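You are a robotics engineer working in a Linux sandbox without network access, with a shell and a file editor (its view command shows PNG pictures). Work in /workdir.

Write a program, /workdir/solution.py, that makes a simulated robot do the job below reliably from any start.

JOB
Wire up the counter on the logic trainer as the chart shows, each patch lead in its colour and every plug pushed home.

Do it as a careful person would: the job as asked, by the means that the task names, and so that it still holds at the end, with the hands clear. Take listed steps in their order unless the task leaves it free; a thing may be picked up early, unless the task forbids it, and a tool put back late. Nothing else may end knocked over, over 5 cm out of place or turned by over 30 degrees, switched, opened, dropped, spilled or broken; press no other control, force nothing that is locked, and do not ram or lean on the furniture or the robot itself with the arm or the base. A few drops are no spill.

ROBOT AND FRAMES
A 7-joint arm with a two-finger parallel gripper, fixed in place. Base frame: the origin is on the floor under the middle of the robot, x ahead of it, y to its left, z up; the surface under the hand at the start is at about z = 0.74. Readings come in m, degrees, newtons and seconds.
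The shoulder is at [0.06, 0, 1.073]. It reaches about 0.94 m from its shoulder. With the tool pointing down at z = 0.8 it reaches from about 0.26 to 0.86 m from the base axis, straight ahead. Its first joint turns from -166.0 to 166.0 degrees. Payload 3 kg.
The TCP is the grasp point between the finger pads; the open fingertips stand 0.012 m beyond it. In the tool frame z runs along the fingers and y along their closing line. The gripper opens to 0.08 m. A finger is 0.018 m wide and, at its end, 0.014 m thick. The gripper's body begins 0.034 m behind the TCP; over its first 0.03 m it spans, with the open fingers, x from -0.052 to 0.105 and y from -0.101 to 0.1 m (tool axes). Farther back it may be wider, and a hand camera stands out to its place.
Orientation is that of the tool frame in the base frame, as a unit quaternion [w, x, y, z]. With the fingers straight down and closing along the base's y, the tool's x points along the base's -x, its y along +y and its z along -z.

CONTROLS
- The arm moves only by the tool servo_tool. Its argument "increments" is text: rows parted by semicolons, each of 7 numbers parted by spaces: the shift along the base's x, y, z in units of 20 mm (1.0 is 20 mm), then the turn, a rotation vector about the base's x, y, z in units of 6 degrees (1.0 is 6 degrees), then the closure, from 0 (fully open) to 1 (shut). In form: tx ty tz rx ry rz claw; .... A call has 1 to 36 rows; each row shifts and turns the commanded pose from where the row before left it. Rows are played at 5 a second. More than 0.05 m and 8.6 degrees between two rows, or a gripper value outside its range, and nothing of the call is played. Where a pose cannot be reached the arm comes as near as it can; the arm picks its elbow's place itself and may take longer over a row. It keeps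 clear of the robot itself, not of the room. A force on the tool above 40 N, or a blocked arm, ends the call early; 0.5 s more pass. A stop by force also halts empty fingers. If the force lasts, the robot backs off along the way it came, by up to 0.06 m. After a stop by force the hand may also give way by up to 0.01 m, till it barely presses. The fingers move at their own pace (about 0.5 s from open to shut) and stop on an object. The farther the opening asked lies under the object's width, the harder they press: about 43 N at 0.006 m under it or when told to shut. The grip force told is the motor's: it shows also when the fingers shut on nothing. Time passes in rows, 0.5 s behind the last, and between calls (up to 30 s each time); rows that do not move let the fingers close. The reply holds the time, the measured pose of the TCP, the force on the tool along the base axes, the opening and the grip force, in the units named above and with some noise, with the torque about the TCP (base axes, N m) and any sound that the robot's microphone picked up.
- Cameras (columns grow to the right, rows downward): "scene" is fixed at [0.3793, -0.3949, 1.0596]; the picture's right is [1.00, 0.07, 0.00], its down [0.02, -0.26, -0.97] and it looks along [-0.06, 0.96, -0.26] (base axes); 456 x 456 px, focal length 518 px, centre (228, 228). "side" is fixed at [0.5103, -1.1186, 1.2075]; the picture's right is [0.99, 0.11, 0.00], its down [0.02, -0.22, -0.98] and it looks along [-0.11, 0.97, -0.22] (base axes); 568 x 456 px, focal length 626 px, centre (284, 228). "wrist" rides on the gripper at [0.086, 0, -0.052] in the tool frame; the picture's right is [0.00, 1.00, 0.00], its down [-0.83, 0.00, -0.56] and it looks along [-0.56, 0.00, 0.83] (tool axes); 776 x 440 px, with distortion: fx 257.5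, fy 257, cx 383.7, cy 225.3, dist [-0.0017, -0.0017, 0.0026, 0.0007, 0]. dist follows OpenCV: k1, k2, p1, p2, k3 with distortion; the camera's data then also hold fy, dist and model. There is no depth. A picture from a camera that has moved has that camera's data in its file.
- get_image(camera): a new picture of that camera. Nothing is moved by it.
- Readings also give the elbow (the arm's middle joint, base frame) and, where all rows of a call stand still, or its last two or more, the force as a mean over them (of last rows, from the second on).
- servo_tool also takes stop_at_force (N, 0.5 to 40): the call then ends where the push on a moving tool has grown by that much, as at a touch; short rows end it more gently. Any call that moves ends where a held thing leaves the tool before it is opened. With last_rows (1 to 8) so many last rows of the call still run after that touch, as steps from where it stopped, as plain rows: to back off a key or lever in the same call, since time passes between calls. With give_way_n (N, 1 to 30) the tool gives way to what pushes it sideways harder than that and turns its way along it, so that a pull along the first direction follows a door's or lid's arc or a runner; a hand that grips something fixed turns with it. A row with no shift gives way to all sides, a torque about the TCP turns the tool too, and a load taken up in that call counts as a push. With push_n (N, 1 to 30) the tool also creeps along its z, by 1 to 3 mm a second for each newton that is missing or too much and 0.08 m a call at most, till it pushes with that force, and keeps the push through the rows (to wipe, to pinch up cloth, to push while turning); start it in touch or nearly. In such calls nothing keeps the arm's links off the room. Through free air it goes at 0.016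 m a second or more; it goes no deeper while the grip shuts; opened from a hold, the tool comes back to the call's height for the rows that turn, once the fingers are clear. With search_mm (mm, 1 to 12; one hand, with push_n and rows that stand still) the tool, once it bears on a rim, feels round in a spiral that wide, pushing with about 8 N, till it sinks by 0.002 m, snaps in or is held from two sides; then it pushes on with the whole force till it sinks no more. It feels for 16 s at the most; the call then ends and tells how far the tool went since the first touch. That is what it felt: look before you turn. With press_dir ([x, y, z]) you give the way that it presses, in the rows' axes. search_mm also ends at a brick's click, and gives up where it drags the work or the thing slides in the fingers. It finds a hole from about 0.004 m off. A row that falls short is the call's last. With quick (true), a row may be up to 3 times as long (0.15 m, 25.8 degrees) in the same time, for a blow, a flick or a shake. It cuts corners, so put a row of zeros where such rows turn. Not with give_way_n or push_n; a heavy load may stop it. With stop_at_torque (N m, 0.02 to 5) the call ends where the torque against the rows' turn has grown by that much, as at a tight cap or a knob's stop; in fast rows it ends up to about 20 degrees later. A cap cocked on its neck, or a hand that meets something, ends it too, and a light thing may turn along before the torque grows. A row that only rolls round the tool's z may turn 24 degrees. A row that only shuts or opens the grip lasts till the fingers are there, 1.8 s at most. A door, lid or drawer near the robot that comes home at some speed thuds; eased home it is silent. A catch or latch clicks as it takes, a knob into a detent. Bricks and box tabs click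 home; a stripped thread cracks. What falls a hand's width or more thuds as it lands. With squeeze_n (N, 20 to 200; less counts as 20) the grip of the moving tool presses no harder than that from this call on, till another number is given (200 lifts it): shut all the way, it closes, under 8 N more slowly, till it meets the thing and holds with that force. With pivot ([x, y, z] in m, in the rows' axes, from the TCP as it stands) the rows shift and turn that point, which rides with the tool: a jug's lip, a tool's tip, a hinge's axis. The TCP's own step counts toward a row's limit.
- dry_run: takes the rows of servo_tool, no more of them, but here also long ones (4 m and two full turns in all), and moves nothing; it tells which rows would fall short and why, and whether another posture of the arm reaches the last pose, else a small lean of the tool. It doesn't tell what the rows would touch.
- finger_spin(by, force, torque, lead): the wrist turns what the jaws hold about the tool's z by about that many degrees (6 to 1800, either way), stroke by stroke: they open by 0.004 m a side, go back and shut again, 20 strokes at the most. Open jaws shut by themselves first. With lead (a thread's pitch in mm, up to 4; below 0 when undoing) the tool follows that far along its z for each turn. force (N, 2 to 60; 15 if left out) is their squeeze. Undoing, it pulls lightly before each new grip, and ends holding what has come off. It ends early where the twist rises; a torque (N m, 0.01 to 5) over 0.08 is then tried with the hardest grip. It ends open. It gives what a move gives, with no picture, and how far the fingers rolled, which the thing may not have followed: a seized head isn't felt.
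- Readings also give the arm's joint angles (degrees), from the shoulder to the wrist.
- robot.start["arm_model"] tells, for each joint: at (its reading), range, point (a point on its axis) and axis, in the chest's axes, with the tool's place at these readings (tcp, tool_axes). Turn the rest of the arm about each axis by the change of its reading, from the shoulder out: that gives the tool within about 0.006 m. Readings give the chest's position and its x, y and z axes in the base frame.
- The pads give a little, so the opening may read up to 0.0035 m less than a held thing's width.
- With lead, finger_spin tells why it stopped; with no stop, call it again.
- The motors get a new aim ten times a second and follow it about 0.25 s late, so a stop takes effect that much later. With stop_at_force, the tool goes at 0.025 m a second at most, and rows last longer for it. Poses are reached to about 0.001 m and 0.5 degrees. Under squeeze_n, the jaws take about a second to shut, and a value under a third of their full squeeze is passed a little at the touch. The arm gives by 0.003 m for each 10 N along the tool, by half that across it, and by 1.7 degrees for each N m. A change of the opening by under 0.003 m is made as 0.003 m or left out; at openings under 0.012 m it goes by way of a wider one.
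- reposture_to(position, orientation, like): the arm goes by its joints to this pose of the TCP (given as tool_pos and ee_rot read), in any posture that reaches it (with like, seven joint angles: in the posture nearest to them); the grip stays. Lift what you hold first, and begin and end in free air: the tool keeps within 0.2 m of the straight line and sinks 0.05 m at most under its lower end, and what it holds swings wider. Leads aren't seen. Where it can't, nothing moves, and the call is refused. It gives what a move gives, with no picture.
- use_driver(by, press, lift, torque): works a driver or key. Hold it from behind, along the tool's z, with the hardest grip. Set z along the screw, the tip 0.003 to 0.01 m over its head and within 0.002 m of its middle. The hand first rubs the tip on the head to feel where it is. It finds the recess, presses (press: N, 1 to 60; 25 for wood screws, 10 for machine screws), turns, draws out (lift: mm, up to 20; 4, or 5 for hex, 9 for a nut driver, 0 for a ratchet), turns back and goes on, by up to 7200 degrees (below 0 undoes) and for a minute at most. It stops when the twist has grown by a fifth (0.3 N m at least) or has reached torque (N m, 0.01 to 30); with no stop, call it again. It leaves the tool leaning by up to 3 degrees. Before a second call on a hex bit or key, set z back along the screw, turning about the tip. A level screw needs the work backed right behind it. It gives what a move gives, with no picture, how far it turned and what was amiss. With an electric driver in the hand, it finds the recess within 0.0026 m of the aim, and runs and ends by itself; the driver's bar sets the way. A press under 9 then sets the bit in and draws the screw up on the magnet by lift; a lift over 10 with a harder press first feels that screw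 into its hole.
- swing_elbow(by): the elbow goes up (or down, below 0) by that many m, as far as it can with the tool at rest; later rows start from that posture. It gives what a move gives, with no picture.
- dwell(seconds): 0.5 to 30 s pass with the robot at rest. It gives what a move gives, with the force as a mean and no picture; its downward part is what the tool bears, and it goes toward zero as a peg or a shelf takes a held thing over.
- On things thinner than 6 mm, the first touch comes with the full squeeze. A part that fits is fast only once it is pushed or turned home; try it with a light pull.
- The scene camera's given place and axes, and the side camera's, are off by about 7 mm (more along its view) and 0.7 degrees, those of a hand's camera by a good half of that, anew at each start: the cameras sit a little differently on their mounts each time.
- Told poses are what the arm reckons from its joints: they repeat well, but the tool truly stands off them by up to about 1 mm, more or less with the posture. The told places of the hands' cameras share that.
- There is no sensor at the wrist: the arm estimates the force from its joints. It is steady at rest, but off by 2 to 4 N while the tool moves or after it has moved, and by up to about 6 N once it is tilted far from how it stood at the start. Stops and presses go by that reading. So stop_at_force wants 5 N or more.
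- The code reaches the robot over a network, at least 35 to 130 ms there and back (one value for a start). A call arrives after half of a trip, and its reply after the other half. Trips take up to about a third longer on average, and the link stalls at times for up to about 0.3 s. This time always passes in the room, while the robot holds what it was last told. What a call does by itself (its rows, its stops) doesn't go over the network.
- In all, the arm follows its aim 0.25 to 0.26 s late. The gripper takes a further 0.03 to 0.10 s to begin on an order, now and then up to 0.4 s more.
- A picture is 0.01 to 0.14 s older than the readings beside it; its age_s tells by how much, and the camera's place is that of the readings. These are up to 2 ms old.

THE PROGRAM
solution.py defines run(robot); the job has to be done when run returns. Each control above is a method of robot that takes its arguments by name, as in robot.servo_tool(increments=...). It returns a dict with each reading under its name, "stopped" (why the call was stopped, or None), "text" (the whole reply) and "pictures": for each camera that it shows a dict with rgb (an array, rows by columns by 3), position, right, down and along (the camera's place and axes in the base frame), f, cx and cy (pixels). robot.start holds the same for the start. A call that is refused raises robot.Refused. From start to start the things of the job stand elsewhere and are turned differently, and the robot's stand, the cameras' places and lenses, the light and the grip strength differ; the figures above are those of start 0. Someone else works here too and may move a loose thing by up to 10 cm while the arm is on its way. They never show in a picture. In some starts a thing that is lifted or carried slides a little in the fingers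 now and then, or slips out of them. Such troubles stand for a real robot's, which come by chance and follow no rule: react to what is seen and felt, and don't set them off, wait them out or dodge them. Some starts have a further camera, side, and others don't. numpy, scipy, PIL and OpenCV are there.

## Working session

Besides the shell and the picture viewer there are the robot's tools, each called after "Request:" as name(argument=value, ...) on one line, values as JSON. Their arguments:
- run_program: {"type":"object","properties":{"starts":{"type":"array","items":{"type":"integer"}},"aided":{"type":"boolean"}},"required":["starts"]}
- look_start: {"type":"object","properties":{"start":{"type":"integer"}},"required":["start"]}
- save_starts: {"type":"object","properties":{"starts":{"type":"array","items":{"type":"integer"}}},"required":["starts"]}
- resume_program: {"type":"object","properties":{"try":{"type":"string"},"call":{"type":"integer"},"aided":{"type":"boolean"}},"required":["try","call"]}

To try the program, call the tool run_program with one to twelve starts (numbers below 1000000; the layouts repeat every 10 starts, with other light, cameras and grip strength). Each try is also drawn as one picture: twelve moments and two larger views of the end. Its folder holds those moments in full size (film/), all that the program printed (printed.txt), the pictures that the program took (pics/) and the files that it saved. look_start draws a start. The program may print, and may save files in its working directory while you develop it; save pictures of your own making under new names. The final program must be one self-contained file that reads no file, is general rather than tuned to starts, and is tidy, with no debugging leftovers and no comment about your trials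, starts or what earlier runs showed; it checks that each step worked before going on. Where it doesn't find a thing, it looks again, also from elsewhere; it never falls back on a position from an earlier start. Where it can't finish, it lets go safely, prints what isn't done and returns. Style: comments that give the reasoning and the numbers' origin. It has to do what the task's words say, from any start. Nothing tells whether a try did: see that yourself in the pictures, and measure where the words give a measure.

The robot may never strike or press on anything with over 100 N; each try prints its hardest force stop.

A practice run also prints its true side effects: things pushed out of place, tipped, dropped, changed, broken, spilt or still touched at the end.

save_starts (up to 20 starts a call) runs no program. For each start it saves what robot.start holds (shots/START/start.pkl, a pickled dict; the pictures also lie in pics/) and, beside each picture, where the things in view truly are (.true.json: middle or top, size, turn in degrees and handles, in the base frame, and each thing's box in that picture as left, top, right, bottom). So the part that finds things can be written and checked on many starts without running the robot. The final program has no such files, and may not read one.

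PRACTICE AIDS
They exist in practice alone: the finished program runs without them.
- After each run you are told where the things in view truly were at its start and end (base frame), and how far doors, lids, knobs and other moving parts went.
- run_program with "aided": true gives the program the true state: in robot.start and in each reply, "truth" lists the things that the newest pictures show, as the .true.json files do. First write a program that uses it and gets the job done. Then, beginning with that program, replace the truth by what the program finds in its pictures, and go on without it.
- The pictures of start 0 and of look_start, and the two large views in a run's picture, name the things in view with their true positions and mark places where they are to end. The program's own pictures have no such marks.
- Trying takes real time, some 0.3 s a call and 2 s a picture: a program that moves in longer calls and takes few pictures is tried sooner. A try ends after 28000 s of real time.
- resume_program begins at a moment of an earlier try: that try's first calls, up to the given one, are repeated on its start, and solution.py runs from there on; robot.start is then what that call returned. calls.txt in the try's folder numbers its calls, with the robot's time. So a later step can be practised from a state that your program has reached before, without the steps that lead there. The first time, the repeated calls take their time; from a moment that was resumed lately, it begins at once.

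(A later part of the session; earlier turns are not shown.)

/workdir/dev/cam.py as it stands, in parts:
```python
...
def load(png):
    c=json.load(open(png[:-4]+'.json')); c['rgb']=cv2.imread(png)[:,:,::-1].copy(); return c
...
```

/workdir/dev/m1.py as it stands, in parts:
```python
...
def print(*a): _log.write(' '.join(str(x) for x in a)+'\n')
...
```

```bash
cd /workdir; cat dev/cam.py dev/ba.py dev/lay.py dev/mont.py; ls runs/008_start0 runs/008_start0/pics | head -120
```

```text
import numpy as np, cv2, json, pickle
def load(png):
    c=json.load(open(png[:-4]+'.json')); c['rgb']=cv2.imread(png)[:,:,::-1].copy(); return c
def KR(c):
    K=np.array([[c['f'],0,c['cx']],[0,c.get('fy',c['f']),c['cy']],[0,0,1.]])
    R=np.array([c['right'],c['down'],c['along']],float); u,_,v=np.linalg.svd(R)
    return K,u@v,np.array(c['position'],float),np.array(c.get('dist',[0]*5),float)
def proj(c,P):
    K,R,t,D=KR(c); q=(np.asarray(P,float)-t)@R.T
    z=np.maximum(q[...,2],1e-4); x=q[...,0]/z; y=q[...,1]/z; r2=x*x+y*y
    g=1+D[0]*r2+D[1]*r2*r2
    xd=x*g+2*D[2]*x*y+D[3]*(r2+2*x*x); yd=y*g+D[2]*(r2+2*y*y)+2*D[3]*x*y
    return np.stack([K[0,0]*xd+K[0,2],K[1,1]*yd+K[1,2]],-1)
def ray(c,uv):
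    K,R,t,D=KR(c); n=cv2.undistortPoints(np.array(uv,float).reshape(-1,1,2),K,D).reshape(-1,2)
    d=np.c_[n,np.ones(len(n))]@R; return d/np.linalg.norm(d,axis=1)[:,None]
def hit(c,uv,z):
    d=ray(c,uv); t=np.array(c['position']); return t+d*((z-t[2])/d[:,2])[:,None]
def ortho(c,o,ex,ey,w,h,res):
    u=(np.arange(int(w/res))-int(w/res)/2)*res; v=(np.arange(int(h/res))-int(h/res)/2)*res
    P=np.array(o)+u[None,:,None]*np.array(ex)+v[:,None,None]*np.array(ey)
    m=proj(c,P).astype(np.float32)
    return cv2.remap(c['rgb'],m[...,0],m[...,1],cv2.INTER_CUBIC)
from cam import *
import glob,sys
from scipy.optimize import least_squares
from scipy.spatial.transform import Rotation as Rot
S={'SLOW':(-113,46),'FAST':(-113,12),'OUT':(-113,-55),'CLK':(-58.5,46),'CLEAR':(-58.5,-19),'CARRY':(-58.5,-55),'Q1':(-14.5,46),'Q2':(-14.5,12),'Q4':(-14.5,-21),'Q8':(-14.5,-55),'8':(31.5,-55),'4':(61,-55),'2':(90,-55),'1':(119.5,-55)}
L=np.array(list(S.values()))/1000
def ringT(res,n):
    r=np.hypot(*np.meshgrid(np.arange(-n,n+1),np.arange(-n,n+1)))*res
    return (-np.exp(-((r-0.0062)/0.0012)**2)).astype(np.float32), ((r>0.0036)&(r<0.0088)).astype(np.float32)
def refine(c,P,search=0.005):
    res=0.0002;n=45; T,M=ringT(res,n); w=(2*n+2+2*int(search/res))*res+1e-9
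    im=ortho(c,P,[1,0,0],[0,1,0],w,w,res).astype(np.float32).mean(2)
    s=np.nan_to_num(cv2.matchTemplate(im,T,cv2.TM_CCOEFF_NORMED,mask=M),posinf=0,neginf=0)
    j,i=np.unravel_index(s.argmax(),s.shape)
    if min(i,j)==0 or i==s.shape[1]-1 or j==s.shape[0]-1: return P,0
    dx=.5*(s[j,i-1]-s[j,i+1])/(s[j,i-1]+s[j,i+1]-2*s[j,i]); dy=.5*(s[j-1,i]-s[j+1,i])/(s[j-1,i]+s[j+1,i]-2*s[j,i])
    N=im.shape[0]
    return P+np.array([(i+dx+n-N/2)*res,(j+dy+n-N/2)*res,0]),s[j,i]
def world(x,L): 
    c,s=np.cos(x[3]),np.sin(x[3]); return np.c_[x[0]+c*L[:,0]-s*L[:,1],x[1]+s*L[:,0]+c*L[:,1],np.full(len(L),x[2])]
def fix(c,m):
    K,R,t,D=KR(c); R2=Rot.from_rotvec(m[3:6]).as_matrix()@R
    d=dict(c); d['position']=t+m[:3]@R; d['right'],d['down'],d['along']=R2
    if len(m)>6: d['f']=c['f']*(1+m[6]); d['fy']=c['fy']*(1+m[6]); d['cx']=c['cx']+m[7]*257; d['cy']=c['cy']+m[8]*257
    return d
if __name__=='__main__':
  for run in sys.argv[1:]:
    cs=[load(f) for f in sorted(glob.glob(run+'/pics/*wrist.png'))[1:]]
    x=np.array([0.3645,0.4665,0.774,np.radians(-45.6)]); m=np.zeros(6); LL=L.copy()
    for it in range(3):
        obs=[]
        for k,c in enumerate(cs):
            d=fix(c,m)
            for i,P in enumerate(world(x,LL)):
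                Q,s=refine(d,P,0.008 if it==0 else 0.003)
                if s>0.8: obs.append((k,i,*proj(d,Q)))
        obs=np.array(obs); print(len(obs),np.bincount(obs[:,0].astype(int)))
        def f(v):
            W=world(v[:4],v[4:32].reshape(-1,2)); r=[]
            for k,c in enumerate(cs):
                o=obs[obs[:,0]==k]; r.append((proj(fix(c,v[32:]),W[o[:,1].astype(int)])-o[:,2:]).ravel())
            return np.concatenate(r+[(v[4:32]-L.ravel())*100])
        r=least_squares(f,np.r_[x,LL.ravel(),m],loss='soft_l1',x_scale=0.001); x=r.x[:4];LL=r.x[4:32].reshape(-1,2);m=r.x[32:]
    print('pose',x[:3].round(4),np.degrees(x[3]),'mount',(m[:3]*1000).round(2),np.degrees(m[3:6]).round(2),'rms',r.fun[:-28].std())
    print({k:tuple(float(a) for a in (v*1000).round(1)) for k,v in zip(S,LL)})
    for k in range(len(cs)):
        e=r.fun[:-28].reshape(-1,2)[obs[:,0]==k]; print(k,e.mean(0).round(2),e.std(0).round(2),end='; ')
    r=least_squares(f,np.r_[x,LL.ravel(),m,0,0,0],loss='soft_l1',x_scale=0.001); print('\nwith intr',r.x[:3].round(4),r.x[32:].round(4),r.fun[:-28].std())
from ba import *
import itertools
def find(c,z=0.7735):
    res=0.001; ctr=np.array([0.3,0.5,z]); im=ortho(c,ctr,[1,0,0],[0,1,0],0.9,0.9,res).astype(np.float32).mean(2)
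    T,M=ringT(res,9); s=cv2.matchTemplate(cv2.copyMakeBorder(im,9,9,9,9,cv2.BORDER_REPLICATE),T,cv2.TM_CCOEFF_NORMED,mask=M); s=np.clip(np.nan_to_num(s,posinf=0,neginf=0),0,1)**2
    s=cv2.dilate(s,np.ones((5,5))); best=(0,)
    for yaw in np.radians(np.arange(-70,20,1.0)):
        W=np.round(world([0,0,0,yaw],L)[:,:2]/res).astype(int); acc=sum(s[150+j:750+j,150+i:750+i] for i,j in W)
        j,i=np.unravel_index(acc.argmax(),acc.shape)
        if acc[j,i]>best[0]: best=(acc[j,i],ctr[0]+(i-300)*res,ctr[1]+(j-300)*res,z,yaw)
    return best
ims=[]
for i in range(10):
    b=max((find(load(f'../shots/{k}/pics/000_wrist.png'))+(k,) for k in (i,i+10)))
    x=b[1:5]; print(i,np.round(b,3),'yaw',np.degrees(b[4]).round(),'HD-az',(np.degrees(b[4])+90-np.degrees(np.arctan2(x[1],x[0]-.06))).round(),'r',np.hypot(x[0]-.06,x[1]).round(2))
    ex=np.array([np.cos(x[3]),np.sin(x[3]),0]); ey=np.array([-ex[1],ex[0],0])
    th={}
    for f in glob.glob(f'../shots/{i}/pics/*.true.json')+glob.glob(f'../shots/{i+10}/pics/*.true.json'):
        for t in json.load(open(f))['things']:
            if 'plug' in t['name']: th[(t['name'],tuple(t['centre']))]=t
    print('   ',' '.join(f"{k[0][:3]}({(np.array(k[1])-x[:3])@ex*1000:.0f},{(np.array(k[1])-x[:3])@ey*1000:.0f},{k[1][2]*1000-740:.0f},a{(t['yaw']-90-np.degrees(x[3])+180)%360-180:.0f},t{t['tilt']})" for k,t in sorted(th.items())))
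    cams=[load(f'../shots/{k}/pics/000_wrist.png') for k in (i,i+10)]
    c=max(cams,key=lambda c:(ortho(c,[x[0],x[1],0.74],ex,-ey,0.8,0.5,0.004).sum(2)>0).sum())
    im=ortho(c,np.array([x[0],x[1],0.742])-ey*0.05,ex,-ey,0.9,0.5,0.0014); 
    cv2.rectangle(im,(int(321-100),int(178-36-61)),(int(321+100),int(178-36+61)),(255,0,255),1)
    ims.append(im)
ims+=[ims[0]*0]*2
cv2.imwrite('../view/a.png',np.vstack([np.hstack(ims[i:i+3]) for i in range(0,12,3)])[:,:,::-1])
import sys,cv2,numpy as np
# mont.py out cols scale files...
out,cols,sc=sys.argv[1],int(sys.argv[2]),float(sys.argv[3])
ims=[]
for f in sys.argv[4:]:
    im=cv2.imread(f); im=cv2.resize(im,None,fx=sc,fy=sc,interpolation=cv2.INTER_CUBIC if sc>1 else cv2.INTER_AREA)
    cv2.putText(im,f.split('/')[-1][:-4],(3,14),0,0.45,(0,255,255),1); ims.append(im)
h=max(i.shape[0] for i in ims); w=max(i.shape[1] for i in ims)
ims=[cv2.copyMakeBorder(i,0,h-i.shape[0],0,w-i.shape[1],0) for i in ims]
while len(ims)%cols: ims.append(np.zeros((h,w,3),np.uint8))
cv2.imwrite('/workdir/view/'+out+'.png',np.vstack([np.hstack(ims[i:i+cols]) for i in range(0,len(ims),cols)]))
runs/008_start0:
calls.txt
film
film.png
log.txt
pics
printed.txt
solution.py

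runs/008_start0/pics:
000_scene.json
000_scene.png
000_side.json
000_side.png
000_wrist.json
000_wrist.png
002_wrist.json
002_wrist.png
007_wrist.json
007_wrist.png
013_wrist.json
013_wrist.png
020_wrist.json
020_wrist.png
021_scene.json
021_scene.png
026_wrist.json
026_wrist.png
030_wrist.json
030_wrist.png
033_wrist.json
033_wrist.png
039_wrist.json
039_wrist.png
040_scene.json
040_scene.png
042_wrist.json
042_wrist.png
047_wrist.json
047_wrist.png
053_wrist.json
053_wrist.png
059_wrist.json
059_wrist.png
060_scene.json
060_scene.png
066_wrist.json
066_wrist.png
070_wrist.json
070_wrist.png
073_wrist.json
073_wrist.png
079_wrist.json
079_wrist.png
080_scene.json
080_scene.png
082_wrist.json
082_wrist.png
087_wrist.json
087_wrist.png
093_wrist.json
093_wrist.png
100_wrist.json
100_wrist.png
101_scene.json
101_scene.png
106_wrist.json
106_wrist.png
109_wrist.json
109_wrist.png
113_wrist.json
113_wrist.png
119_wrist.json
119_wrist.png
120_scene.json
120_scene.png
122_wrist.json
122_wrist.png
127_wrist.json
127_wrist.png
133_wrist.json
133_wrist.png
138_wrist.json
138_wrist.png
139_scene.json
139_scene.png
145_wrist.json
145_wrist.png
148_wrist.json
148_wrist.png
151_wrist.json
151_wrist.png
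157_wrist.json
157_wrist.png
158_scene.json
158_scene.png
160_wrist.json
160_wrist.png
164_wrist.json
164_wrist.png
170_wrist.json
170_wrist.png
176_wrist.json
176_wrist.png
177_scene.json
177_scene.png
181_wrist.json
181_wrist.png
185_wrist.json
185_wrist.png
188_wrist.json
188_wrist.png
193_wrist.json
193_wrist.png
194_scene.json
194_scene.png
196_wrist.json
196_wrist.png
200_wrist.json
200_wrist.png
```

```bash
cd /workdir; python dev/mont.py a 4 1 runs/008_start0/pics/*scene.png; grep '##' runs/008_start0/log.txt | cut -c1-220
```

```text
## ===== red Q1 0.0
## picked c [10.   0.4  7.6] d [ 1.  0. -0.] beta 90 F [-0.5  0.6  0.9] w 0.0109 | [([-334.0, -53.0, -28.0], -113, 0), ([-296.0, -66.0, 41.0], -110, 0)]
## start c [ 9.5 -0.   8.1] d [1.   0.01 0.  ] beta 90 F [-0.4  0.2 -0.4] w 0.0109 | [([-112.0, -150.0, -22.0], -25, 7), ([-167.0, -5.0, 2.0], -1, 22)]
## pivoted c [-3.7  0.4 21. ] d [0.08 0.   1.  ] beta 5 F [-1.1 -0.1 -1.4] w 0.0108 | [([-113.0, -151.0, -25.0], -42, 16), ([-145.0, -5.0, 18.0], 0, 85)]
## pre c [-4.   0.4 20.5] d [0.09 0.   1.  ] beta 5 F [-0.8  0.3 -0. ] w 0.0103 | [([-115.0, -147.0, -23.0], -63, 25), ([-150.0, -4.0, 78.0], 0, 85)]
## above c [-3.   0.6 20.7] d [0.11 0.   0.99] beta 6 F [-0.3  0.6 -1.8] w 0.0103 | [([-97.0, -106.0, -19.0], -107, 35), ([-15.0, 44.0, 36.0], -90, 89)]
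## in 5 c [-2.5  0.5 20.8] d [0.11 0.   0.99] beta 6 F [ 0.7  0.2 -4.3] w 0.0103 | [([-97.0, -106.0, -19.0], -100, 35), ([-15.0, 44.0, 21.0], -90, 89)]
## pushed c [-2.1  0.5 20.3] d [0.15 0.   0.99] beta 9 F [  2.4  -2.9 -26.9] w 0.0103 | [([-97.0, -106.0, -19.0], -98, 35), ([-15.0, 46.0, 15.0], -88, 87)]
## up c [ 11.2  -0.9 186.2] d [ 0.09 -0.    1.  ] beta 5 F [-0.7  0.4 -0.3] w 0.0183 | [([-97.0, -106.0, -19.0], -98, 35), ([-14.0, 45.0, 15.0], -135, 90)]
## ===== red 1 43.3
## picked c [9.8 0.9 6.9] d [0.82 0.09 0.57] beta 55 F [ 0.6  0.3 -0. ] w 0.0113 | [([-98.0, -107.0, 51.0], -104, 35), ([-14.0, 45.0, 15.0], -135, 90)]
## start c [ 8.9 -0.1  7.4] d [0.81 0.09 0.58] beta 55 F [-0.5 -0.4 -0.4] w 0.0113 | [([-164.0, -5.0, 9.0], -7, 40), ([-14.0, 45.0, 15.0], -135, 90)]
## pivoted c [ 2.5  0.7 10.1] d [0.02 0.   1.  ] beta 1 F [-4.9 -0.8  1.2] w 0.0114 | [([-142.0, -5.0, 22.0], -11, 89), ([-14.0, 45.0, 15.0], -135, 90)]
## pre c [ 2.4  0.4 10.6] d [0.02 0.   1.  ] beta 1 F [-0.5  1.5  0.1] w 0.0111 | [([-41.0, -102.0, 89.0], -100, 89), ([-14.0, 45.0, 15.0], -135, 90)]
## above c [ 2.9  0.6 10.6] d [0.02 0.   1.  ] beta 1 F [-0.  -0.3 -0.6] w 0.0111 | [([117.0, -54.0, 37.0], -135, 90), ([-14.0, 45.0, 15.0], -87, 89)]
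## in 5 c [ 2.5  0.  10.4] d [0.04 0.01 1.  ] beta 2 F [ 2.   0.3 -2.5] w 0.0111 | [([119.0, -54.0, 21.0], -100, 89), ([-14.0, 45.0, 15.0], -87, 89)]
## pushed c [ 2.3  0.1 10.2] d [0.04 0.   1.  ] beta 2 F [  7.   -0.5 -20.9] w 0.0111 | [([119.0, -54.0, 11.0], -100, 89), ([-14.0, 45.0, 15.0], -87, 89)]
## up c [  7.1   0.3 180.5] d [0.04 0.01 1.  ] beta 2 F [-0.5 -0.5 -0.2] w 0.0179 | [([118.0, -55.0, 11.0], -100, 89), ([-14.0, 45.0, 15.0], -87, 89)]
## ===== yellow Q2 81.7
## picked c [10.5  0.9  7.2] d [ 1. -0. -0.] beta 90 F [ 0.1 -0.2 -0.1] w 0.0109 | [([170.0, 9.0, 42.0], -90, 0), ([211.0, 9.0, -28.0], -86, 0)]
## start c [9.9 0.1 7.9] d [ 1.    0.01 -0.  ] beta 90 F [-2.   0.6 -0.4] w 0.0109 | [([-168.0, -4.0, 2.0], -1, 22), ([-121.0, -38.0, 7.0], -60, -5)]
## pivoted c [-2.6  0.1 19.2] d [0.1  0.02 0.99] beta 6 F [-2.8  0.6 -0.3] w 0.0111 | [([-145.0, -4.0, 19.0], -10, 84), ([-53.0, 99.0, -21.0], 5, -1)]
## pre c [-2.  -0.2 19.2] d [0.1  0.02 0.99] beta 6 F [-0.8  0.3 -0.4] w 0.0108 | [([-150.0, -4.0, 79.0], -10, 84), ([-94.0, 102.0, -25.0], 38, 18)]
## above c [-1.8  0.3 18.9] d [0.11 0.   0.99] beta 6 F [-0.9  2.2 -0.7] w 0.0108 | [([-15.0, 12.0, 38.0], -135, 90), ([-94.0, 102.0, -25.0], 53, 18)]
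## in 5 c [-1.4  1.  19.7] d [0.12 0.01 0.99] beta 7 F [-0.1 -0.9 -3.9] w 0.0108 | [([-15.0, 12.0, 21.0], -100, 89), ([-89.0, 107.0, -25.0], 42, 18)]
## pushed c [-1.3  0.9 19.2] d [0.13 0.   0.99] beta 7 F [  0.3  -1.1 -17.6] w 0.0108 | [([-15.0, 12.0, 11.0], -100, 89), ([-75.0, 117.0, -25.0], 45, 18)]
## up c [ 16.6   0.4 188.5] d [0.12 0.01 0.99] beta 7 F [-0.2  2.2  1.3] w 0.0178 | [([-15.0, 12.0, 11.0], -100, 89), ([-75.0, 117.0, -25.0], 45, 18)]
## ===== yellow 2 124.0
## picked c [32.4 -0.1 22.8] d [ 0.88 -0.01  0.48] beta 61 F [-0.1 -0.9  0.1] w 0.0026 | [([-12.0, 11.0, 11.0], -135, 90), ([-58.0, 134.0, 28.0], 46, 28)]
## start c [33.7  2.4 19.8] d [-0.52 -0.67  0.53] beta -44 F [-1.9 -0.5 -1.7] w 0.0026 | [([-13.0, 10.0, 11.0], -135, 90), ([-161.0, -7.0, 10.0], 131, 27)]
## pivoted c [16.4  4.  35.4] d [ 0.03 -0.36  0.93] beta 2 F [-2.5 -0.  -0.3] w 0.0026 | [([-13.0, 10.0, 11.0], -135, 90), ([-148.0, -8.0, 13.0], 85, 69)]
## pre c [31.3  6.9 24.7] d [-0.74 -0.46  0.48] beta -57 F [-0.9  2.2 -1.2] w 0.002 | [([-13.0, 10.0, 11.0], -135, 90), ([-47.0, -131.0, 75.0], 58, 29)]
## above c [34.8  7.2 11.5] d [ 0.46 -0.43 -0.77] beta 149 F [ 5.2  0.6 -2.2] w 0.002 | [([-12.0, 11.0, 11.0], -135, 90), ([83.0, -45.0, 45.0], 40, -54)]
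## in 5 c [35.4 -1.   8.1] d [ 0.7  -0.54 -0.47] beta 124 F [ 5.4  0.  -1.1] w 0.002 | [([-12.0, 11.0, 11.0], -135, 90), ([90.0, -43.0, 38.0], -6, -57)]
## pushed c [35.7 -1.7  8.2] d [ 0.69 -0.54 -0.48] beta 125 F [ 5.8  2.1 -2. ] w 0.002 | [([-13.0, 10.0, 11.0], -98, 89), ([90.0, -42.0, 38.0], -4, -57)]
## up c [-112.7   -7.3  139.7] d [-0.09 -0.78 -0.61] beta -171 F [-0.1  1.2 -0.6] w 0.0179 | [([-13.0, 10.0, 11.0], -135, 90), ([95.0, -56.0, 10.0], 35, -17)]
## ===== green Q4 171.9
## picked c [10.1  0.   7.5] d [ 1.   -0.    0.01] beta 90 F [0.  0.1 1.4] w 0.0109 | [([-110.0, -169.0, 42.0], 22, 0), ([-126.0, -133.0, -28.0], 25, 0)]
## start c [9.8 0.3 7.7] d [1.   0.01 0.01] beta 89 F [-0.9  0.4 -0.7] w 0.0109 | [([-166.0, -5.0, 2.0], -1, 22), ([-169.0, -69.0, -28.0], -45, 0)]
## pivoted c [-3.3 -0.3 20.9] d [ 0.08 -0.    1.  ] beta 5 F [-0.8 -0.1 -0.4] w 0.0108 | [([-142.0, -4.0, 17.0], -1, 85), ([-158.0, -68.0, -28.0], 122, 0)]
## pre c [-3.2  0.1 20.6] d [0.08 0.   1.  ] beta 4 F [-0.8 -0.1  1. ] w 0.0105 | [([-147.0, -5.0, 78.0], -1, 85), ([-156.0, -61.0, -24.0], 71, 20)]
## above c [-2.7  0.7 20.9] d [ 0.09 -0.    1.  ] beta 5 F [-0.6  1.  -0.8] w 0.0105 | [([-13.0, -21.0, 37.0], -90, 89), ([-156.0, -47.0, -22.0], 53, 27)]
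## in 5 c [-3.3  0.5 20.4] d [ 0.09 -0.    1.  ] beta 5 F [  1.3   0.1 -13.2] w 0.0105 | [([-14.0, -20.0, 25.0], -90, 89), ([-156.0, -47.0, -21.0], 52, 28)]
## pushed c [-2.2  0.4 20.6] d [ 0.14 -0.01  0.99] beta 8 F [ 4.7  1.  -2.5] w 0.0105 | [([-13.0, -21.0, 17.0], -90, 86), ([-156.0, -47.0, -21.0], 51, 28)]
## up c [ 13.5  -1.7 185.3] d [ 0.1 -0.   1. ] beta 6 F [-0.6  1.3  1.2] w 0.0175 | [([-13.0, -22.0, 17.0], -88, 89), ([-156.0, -47.0, -21.0], 50, 28)]
## ===== green 4 214.8
## picked c [  7.    1.2 101.5] d [ 0.87 -0.02  0.48] beta 61 F [-0.7  0.   0.5] w 0.0 | [([-13.0, -22.0, 17.0], -88, 89), ([-156.0, -47.0, -21.0], 50, 28)]
## start c [ 18.5  43.8 130.3] d [ 0.62 -0.68  0.4 ] beta 57 F [-0.9  0.4 -0.1] w 0.0 | [([-13.0, -22.0, 17.0], -88, 89), ([-156.0, -47.0, -21.0], 50, 28)]
## pivoted c [-16.3  43.1 149.4] d [ 0.57 -0.67  0.48] beta 50 F [-1.   0.1 -0.2] w 0.0 | [([-13.0, -22.0, 17.0], -88, 89), ([-156.0, -47.0, -21.0], 50, 28)]
## pre c [-77.  -25.2  84.6] d [0.02 0.01 1.  ] beta 1 F [-0.7  0.3 -0.7] w 0.0 | [([-13.0, -22.0, 17.0], -88, 89), ([-156.0, -47.0, -21.0], 50, 28)]
## above c [-108.2   75.1  105.7] d [0.04 0.01 1.  ] beta 2 F [0.3 0.7 0.5] w 0.0 | [([-13.0, -22.0, 17.0], -88, 89), ([-156.0, -47.0, -21.0], 50, 28)]
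## in 5 c [-108.7   75.3   89.2] d [0.04 0.01 1.  ] beta 2 F [-0.1  0.6 -0.4] w 0.0 | [([-13.0, -22.0, 17.0], -88, 89), ([-156.0, -47.0, -21.0], 50, 28)]
## pushed c [-109.    75.4   71.8] d [0.04 0.01 1.  ] beta 2 F [ 0.   1.1 -0.1] w 0.0 | [([-13.0, -22.0, 17.0], -88, 89), ([-156.0, -47.0, -21.0], 50, 28)]
## up c [-104.6   78.3  250.1] d [0.04 0.01 1.  ] beta 2 F [0.5 1.3 0.7] w 0.0179 | [([-13.0, -22.0, 17.0], -88, 89), ([-156.0, -47.0, -21.0], 50, 28)]
## ===== blue Q8 258.1
## none
```

View /workdir/view/a.png

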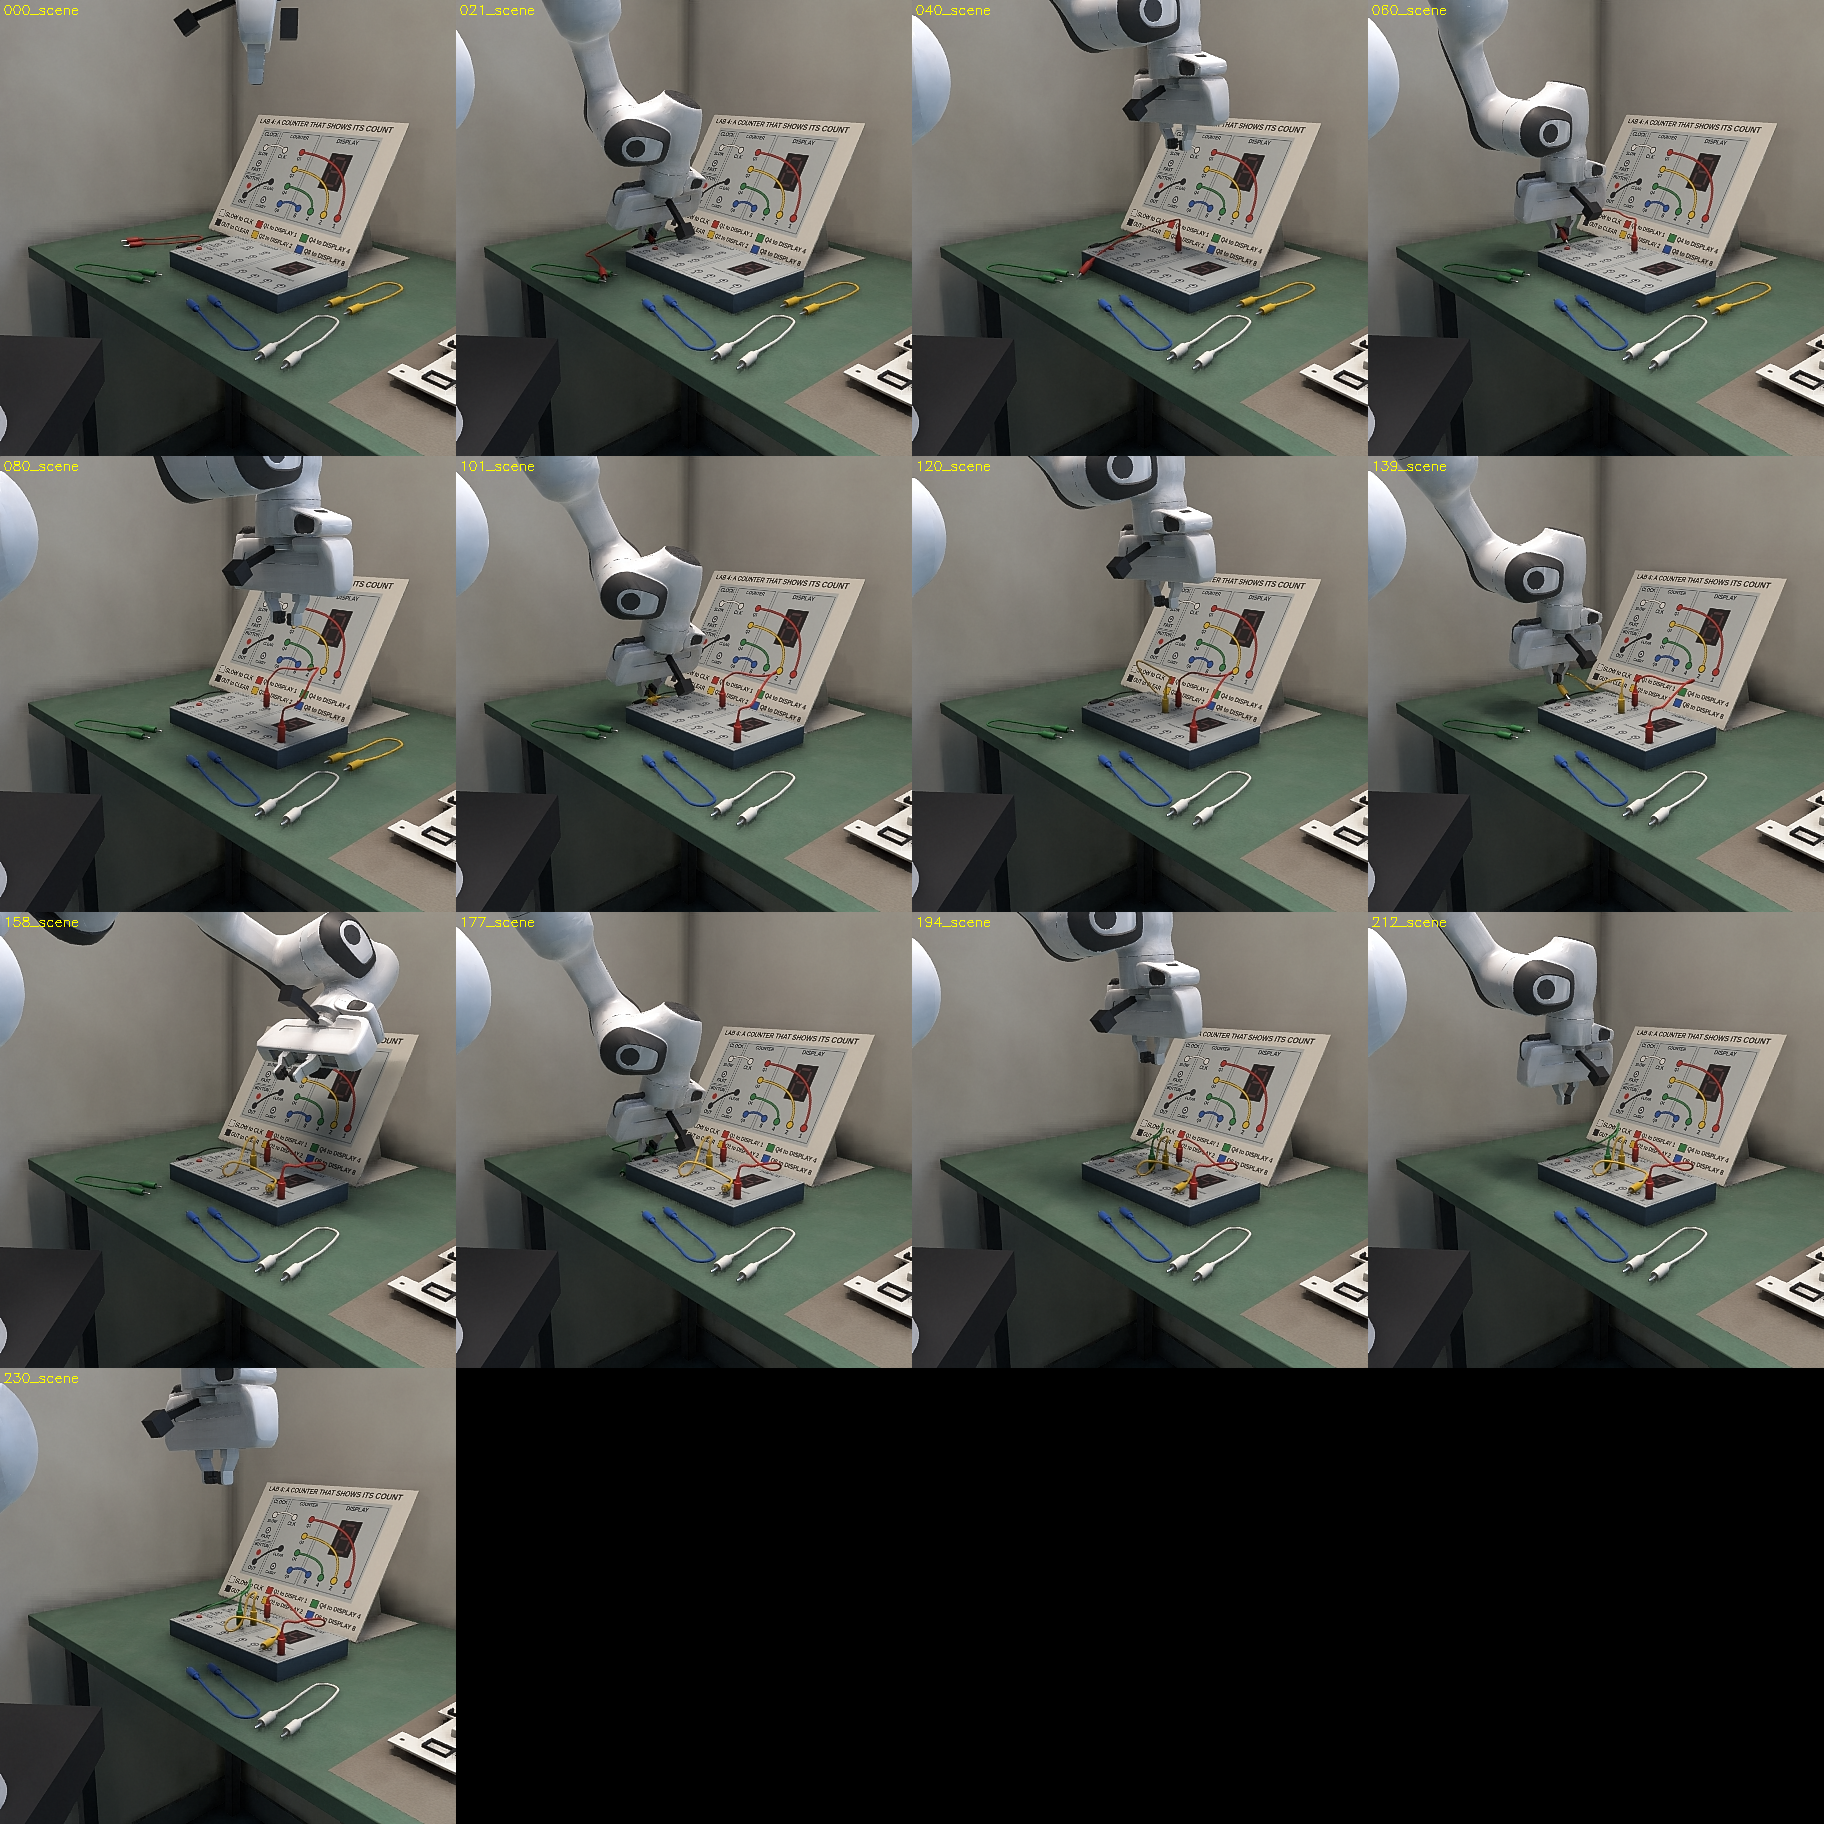

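```bash
cd /workdir; grep '^t ' runs/008_start0/log.txt | sed -n '1,72p' | cut -c1-200 | awk 'NR%2==0'; python - <<'E'
import pickle
s=pickle.load(open('shots/0/start.pkl','rb'))
print(s['arm_model'])
import json,glob
for i in range(20):
    s=pickle.load(open(f'shots/{i}/start.pkl','rb'))
    z=[t['centre'][2] for f in glob.glob(f'shots/{i}/pics/*.true.json') for t in json.load(open(f))['things'] if 'plug' in t['name']]
    print(i,s['tool_pos'],s['ee_rot'],s['joint angles'],s['chest position'],min(z))
E
```

```text
t 2.8 p [0.3164, 0.4262, 0.9736] err [ 0.1 -0.1 -0.4] 0.2 F [0.2, 0.8, -0.1] w 0.08 0.0 q [ 53.   9.   4. 119.   4.  71.  11.] 0.6s {'mean force': [0.25, 0.81, -0.12]}
t 6.8 p [0.1133, 0.6376, 0.8136] err [0.2 0.4 0.4] 0.2 F [-0.7, 0.7, 0.4] w 0.0256 0.0 q [ 78.  37.   7. 106.  -7.  37.  65.] 1.0s 
t 9.5 p [0.113, 0.6374, 0.7538] err [-0.1  0.2  0.6] 0.2 F [0.1, 0.9, 0.5] w 0.0256 0.0 q [ 79.  44.   6. 104.  -8.  32.  65.] 0.9s 
t 12.2 p [0.1132, 0.6368, 0.8226] err [ 0.1 -0.4 -0.6] 0.2 F [0.2, 0.8, -0.9] w 0.0109 18.6 q [ 78.  36.   8. 107.  -7.  38.  65.] 2.6s 
t 17.7 p [0.2271, 0.3664, 1.0752] err [-0.5 -0.4  0.2] 0.3 F [-0.9, 1.9, 0.7] w 0.0109 18.9 q [ 71. -29. -12. 149.  19.  55. -85.] 7.8s 
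t 22.8 p [0.2339, 0.5881, 0.7871] err [-0.2  0.3 -0. ] 0.2 F [-0.3, 0.0, 0.5] w 0.0109 17.9 q [  75.   36.   -3.  115.   50.   28. -106.] 3.5s 
t 28.5 p [0.2535, 0.5683, 0.8721] err [ 0.3 -0.2 -0.5] 0.2 F [-0.7, 1.3, -0.1] w 0.0108 18.9 q [ 96.  27. -26. 116.  18.  41. -75.] 4.1s 
t 32.8 p [0.3772, 0.5072, 0.8788] err [ 0.1  1.1 -0.3] 0.3 F [-1.7, -0.6, -0.5] w 0.0103 37.0 q [102.  31. -45. 119.  34.  37.  -8.] 7.8s 
t 36.1 p [0.3772, 0.5067, 0.8155] err [0.1 0.6 1.4] 0.3 F [-0.9, -0.6, 4.2] w 0.0103 37.0 q [ 97.  38. -38. 118.  40.  32. -13.] 4.7s 
t 38.7 p [0.3782, 0.5075, 0.8091] err [1.1 1.4 4. ] 0.7 F [2.2, -0.8, 8.6] w 0.0103 37.5 q [ 96.  39. -37. 117.  41.  31. -13.] 2.0s 
t 41.3 p [0.3766, 0.5066, 0.8349] err [-0.5  0.5 -0.2] 0.3 F [0.3, 1.1, -0.4] w 0.0183 0.1 q [ 98.  35. -39. 119.  38.  33. -12.] 1.5s 
t 44.9 p [0.3162, 0.4272, 0.9744] err [-0.1  0.9  0.4] 0.2 F [1.4, 1.1, 1.4] w 0.0183 0.0 q [109.  15. -54. 119.  16.  73.   2.] 1.1s 
t 47.3 p [0.2223, 0.4689, 0.8998] err [-0.2  1.  -0.2] 0.2 F [0.5, 0.4, 0.8] w 0.0263 0.2 q [124.  12. -52. 138.  16.  36.  22.] 1.2s 
t 50.0 p [0.2225, 0.4693, 0.77] err [-0.   1.4 -0.7] 0.1 F [-0.8, 0.6, 0.4] w 0.0263 0.0 q [107.  32. -31. 133.  42.  24.   4.] 1.1s 
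t 52.8 p [0.2225, 0.4687, 0.7622] err [-0.   0.8 -0.5] 0.3 F [-0.7, -0.1, 0.8] w 0.0113 17.1 q [107.  34. -30. 133.  44.  23.   2.] 3.1s {'mean force': [-1.03, -0.35, 1.09]}
t 54.9 p [0.2217, 0.4685, 0.8602] err [-0.8  0.6 -0.5] 0.3 F [-0.4, 0.4, -0.2] w 0.0113 17.1 q [120.  19. -47. 137.  27.  32.  15.] 2.1s 
t 58.6 p [0.229, 0.5936, 0.8406] err [-0.   0.7 -0.1] 0.4 F [-0.1, -0.1, 0.3] w 0.0113 17.1 q [ 93.  32. -20. 113.  25.  37. -79.] 5.7s 
t 64.0 p [0.2538, 0.5682, 0.8061] err [-1.6  2.   0.5] 0.4 F [-2.9, 4.1, -1.2] w 0.0114 18.0 q [ 94.  35. -22. 115.  23.  34. -79.] 13.0s 
t 66.8 p [0.2513, 0.5704, 0.8656] err [-0.6  0.6  0. ] 0.1 F [0.0, 0.4, -1.3] w 0.0111 43.1 q [ 97.  28. -26. 116.  19.  40. -76.] 4.7s {'mean force': [-0.02, 0.41, -1.3]}
t 71.7 p [0.4051, 0.3479, 0.8696] err [ 0.1  1.2 -0. ] 0.2 F [-0.4, 0.8, -0.2] w 0.0111 42.8 q [ 99.  17. -51. 139.  26.  31. -18.] 6.2s 
t 74.9 p [0.4056, 0.3476, 0.8054] err [0.6 0.9 0.8] 0.3 F [-1.7, -1.2, 2.5] w 0.0111 43.5 q [ 89.  27. -39. 137.  40.  26. -28.] 5.5s 
t 77.6 p [0.4055, 0.3474, 0.7952] err [ 0.5  0.7 -0.4] 0.2 F [-0.8, -2.3, 2.2] w 0.0111 42.8 q [ 87.  28. -36. 136.  42.  24. -29.] 3.2s 
t 79.8 p [0.4052, 0.3471, 0.8263] err [0.2 0.4 0.7] 0.1 F [-1.4, 0.6, -0.5] w 0.0179 0.0 q [ 93.  24. -43. 138.  37.  27. -26.] 3.1s 
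t 83.4 p [0.3158, 0.4281, 0.974] err [-0.5  1.8  0. ] 0.2 F [-0.6, 1.0, 0.6] w 0.0179 0.0 q [112.  17. -58. 119.  18.  74.   0.] 1.1s 
t 86.3 p [0.493, 0.3613, 0.9003] err [-0.1  1.2  0.3] 0.2 F [0.6, -0.3, 1.1] w 0.026 0.0 q [ 92.  27. -53. 123.  31.  45. -26.] 1.5s 
t 88.9 p [0.4938, 0.3604, 0.7626] err [0.7 0.3 1.4] 0.1 F [0.1, -1.9, 5.5] w 0.0256 0.0 q [ 78.  43. -36. 119.  47.  33. -36.] 3.9s 
t 91.5 p [0.4927, 0.3616, 0.7534] err [-0.4  1.5  0.2] 0.3 F [-0.2, 0.3, 2.5] w 0.0109 20.8 q [ 78.  44. -35. 118.  47.  33. -36.] 4.7s {'mean force': [0.98, -0.98, 4.99]}
t 94.9 p [0.4928, 0.3611, 1.075] err [-0.3  1.   0. ] 0.2 F [-0.3, 0.9, -0.3] w 0.0109 20.5 q [107.   7. -70. 115.   7.  63. -10.] 4.7s 
t 102.5 p [0.2281, 0.5951, 0.8371] err [0.1 1.1 0.2] 0.3 F [-1.0, 1.0, 1.3] w 0.0109 20.5 q [  96.   33.  -26.  114.   59.   39. -107.] 14.8s 
t 107.8 p [0.2559, 0.5672, 0.8122] err [-0.5  1.9 -0. ] 0.1 F [-2.4, 1.6, 0.3] w 0.0111 21.8 q [109.  40. -38. 114.  38.  40. -88.] 11.5s 
t 110.7 p [0.2523, 0.5705, 0.8722] err [-0.6  1.7 -0. ] 0.1 F [-0.8, 0.4, 0.4] w 0.0108 43.3 q [113.  34. -44. 114.  33.  45. -85.] 2.6s {'mean force': [-0.94, 0.33, 0.41]}
t 115.2 p [0.3544, 0.4851, 0.8306] err [-0.5  1.   0.7] 0.5 F [-1.0, 2.1, 0.8] w 0.0108 42.8 q [116.  42. -55. 123.  57.  37. -23.] 3.6s 
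t 118.8 p [0.3552, 0.485, 0.8039] err [0.3 0.9 8. ] 0.4 F [-0.8, -2.3, 17.5] w 0.0108 44.1 q [112.  44. -50. 122.  60.  35. -25.] 5.3s {'heard': 'snap'}
t 120.9 p [0.3544, 0.4857, 0.8044] err [-0.5  1.6  0.5] 0.2 F [0.0, 1.1, -0.7] w 0.0178 0.0 q [112.  44. -50. 122.  59.  35. -24.] 1.5s {'mean force': [0.43, 1.08, -0.75]}
t 124.0 p [0.3547, 0.4847, 0.9742] err [-0.2  0.6  0.3] 0.2 F [-1.3, 1.8, -1.3] w 0.0178 0.2 q [132.  30. -77. 124.  38.  49. -12.] 1.5s 
t 126.5 p [0.3162, 0.4279, 0.9746] err [-0.1  1.6  0.6] 0.5 F [-0.4, 0.7, 0.4] w 0.0178 0.1 q [126.  29. -75. 118.  30.  78.  -9.] 0.6s {'mean force': [-0.44, 0.71, 0.42]}
{'at': [47.08, -18.63, 0.01, 137.03, 0.0, 61.58, 47.09], 'range': [[-164.0, 164.0], [-99.0, 99.0], [-164.0, 164.0], [6.0, 174.0], [-164.0, 164.0], [-33.0, 179.0], [-209.0, 119.0]], 'point': [[0.06, 0.0, 0.0], [0.06, 0.0, 0.0], [-0.0088, -0.0739, 0.2994], [0.0445, -0.0167, 0.3258], [0.3012, 0.2594, 0.2157], [0.3012, 0.2594, 0.2157], [0.3611, 0.3239, 0.1088]], 'axis': [[0.0, 0.0, 1.0], [-0.7323, 0.681, 0.0], [-0.2176, -0.234, 0.9476], [-0.7324, 0.6809, 0.0], [0.599, 0.6442, -0.4756], [-0.7323, 0.6809, 0.0], [0.0002, 0.0002, -1.0]], 'slides': [False, False, False, False, False, False, False], 'tcp': [0.3612, 0.3239, 0.0088], 'tool_axes': [[-1.0, 0.0002, -0.0002], [0.0002, 1.0, 0.0002], [0.0002, 0.0002, -1.0]]}
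0 [0.3612, 0.3239, 1.0817] [0.0, 0.0, 1.0, 0.0] [47.1, -18.6, 0.0, 137.0, 0.0, 61.6, 47.1] [0.0, 0.0, 1.073] 0.746
1 [0.1368, 0.4835, 1.0965] [-0.001, 0.001, 1.0, -0.002] [77.1, -10.9, 3.6, 127.0, 0.9, 64.1, 80.4] [0.0, -0.0001, 1.0732] 0.746
2 [0.3967, 0.2396, 1.0185] [0.0, -0.001, 1.0, 0.0] [35.1, -19.5, 0.4, 147.7, 0.1, 51.8, 35.3] [-0.0001, -0.0, 1.073] 0.746
3 [-0.1012, 0.4676, 1.0177] [-0.002, 0.004, 1.0, 0.0] [68.6, -7.0, 39.9, 133.2, 5.8, 52.3, 105.1] [0.0, 0.0, 1.0729] 0.746
4 [0.3823, 0.4085, 1.002] [0.0, 0.0, 1.0, 0.0] [51.5, 0.2, 0.3, 129.2, 0.0, 50.6, 51.7] [0.0002, 0.0, 1.0729] 0.746
5 [0.2439, 0.4735, 0.9931] [0.0, 0.0, 1.0, 0.0] [68.5, -1.1, 0.3, 132.2, 0.0, 48.9, 68.8] [-0.0, -0.0, 1.0731] 0.746
6 [0.2337, 0.386, 1.0259] [-0.001, -0.001, 1.0, 0.0] [64.3, -18.3, 1.4, 145.3, 0.6, 53.0, 65.2] [0.0001, -0.0003, 1.0729] 0.746
7 [-0.0216, 0.4844, 1.0683] [0.0, 0.0, 1.0, -0.001] [38.2, -18.0, 57.8, 129.1, 17.3, 61.9, 86.3] [0.0001, -0.0, 1.073] 0.746
8 [0.0827, 0.4504, 0.9886] [0.0, 0.0, 1.0, 0.0] [70.7, -10.3, 16.4, 143.1, 4.0, 46.9, 84.1] [0.0002, -0.0, 1.0731] 0.746
9 [0.0588, 0.4557, 1.0185] [0.0, 0.0, 1.0, 0.0] [63.0, -13.3, 26.7, 140.2, 7.6, 52.0, 84.4] [0.0001, -0.0001, 1.0731] 0.746
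10 [0.1966, 0.4164, 1.0496] [0.0, 0.0, 1.0, 0.0] [71.8, -17.4, 0.0, 140.8, 0.0, 56.6, 71.8] [-0.0, 0.0001, 1.0729] 0.746
11 [0.1352, 0.3825, 1.0787] [0.0, 0.0, 1.0, 0.0] [78.6, -28.3, 0.2, 145.8, 0.1, 62.4, 78.7] [0.0001, 0.0001, 1.0732] 0.746
12 [0.3176, 0.3909, 0.9894] [0.0, 0.0, 1.0, 0.0] [56.5, -7.2, 0.2, 140.0, 0.0, 47.2, 56.6] [0.0001, 0.0, 1.0728] 0.746
13 [0.0679, 0.5308, 1.0726] [0.0, 0.0, 1.0, 0.001] [79.6, -2.9, 9.4, 121.7, 0.6, 61.1, 88.8] [0.0001, 0.0002, 1.073] 0.746
14 [0.1992, 0.3309, 1.0668] [0.0, 0.0, 1.0, 0.0] [66.7, -33.7, 0.4, 151.8, 0.3, 61.9, 67.0] [0.0002, 0.0001, 1.073] 0.746
15 [-0.0068, 0.5223, 0.9942] [0.0, 0.001, 1.0, 0.0] [97.4, 1.7, -0.1, 128.5, 0.0, 49.7, 97.4] [-0.0, 0.0001, 1.0728] 0.746
16 [0.1564, 0.4296, 1.0868] [0.0, 0.0, 1.0, 0.0] [76.2, -19.3, 1.1, 136.9, 0.4, 62.4, 77.0] [0.0001, -0.0002, 1.073] 0.746
17 [0.0299, 0.4967, 1.0679] [0.0, 0.0, 1.0, 0.0] [52.1, -10.8, 39.8, 128.4, 8.0, 60.2, 87.3] [-0.0001, -0.0, 1.0728] 0.746
18 [-0.0578, 0.409, 0.9907] [0.0, 0.0, 1.0, 0.0] [67.4, -18.5, 38.9, 147.2, 15.5, 48.4, 94.4] [-0.0, -0.0001, 1.0729] 0.746
19 [0.4037, 0.3171, 1.083] [0.0, 0.0, 1.0, 0.0] [41.0, -14.2, 1.6, 132.6, 0.5, 61.6, 42.3] [-0.0001, 0.0001, 1.0731] 0.746
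```

```bash
cd /workdir/runs/008_start0/pics; python ../../../dev/mont.py a 2 1 007_wrist.png 030_wrist.png 033_wrist.png 039_wrist.png 042_wrist.png 047_wrist.png 160_wrist.png 196_wrist.png
```

```text
(no output)
```

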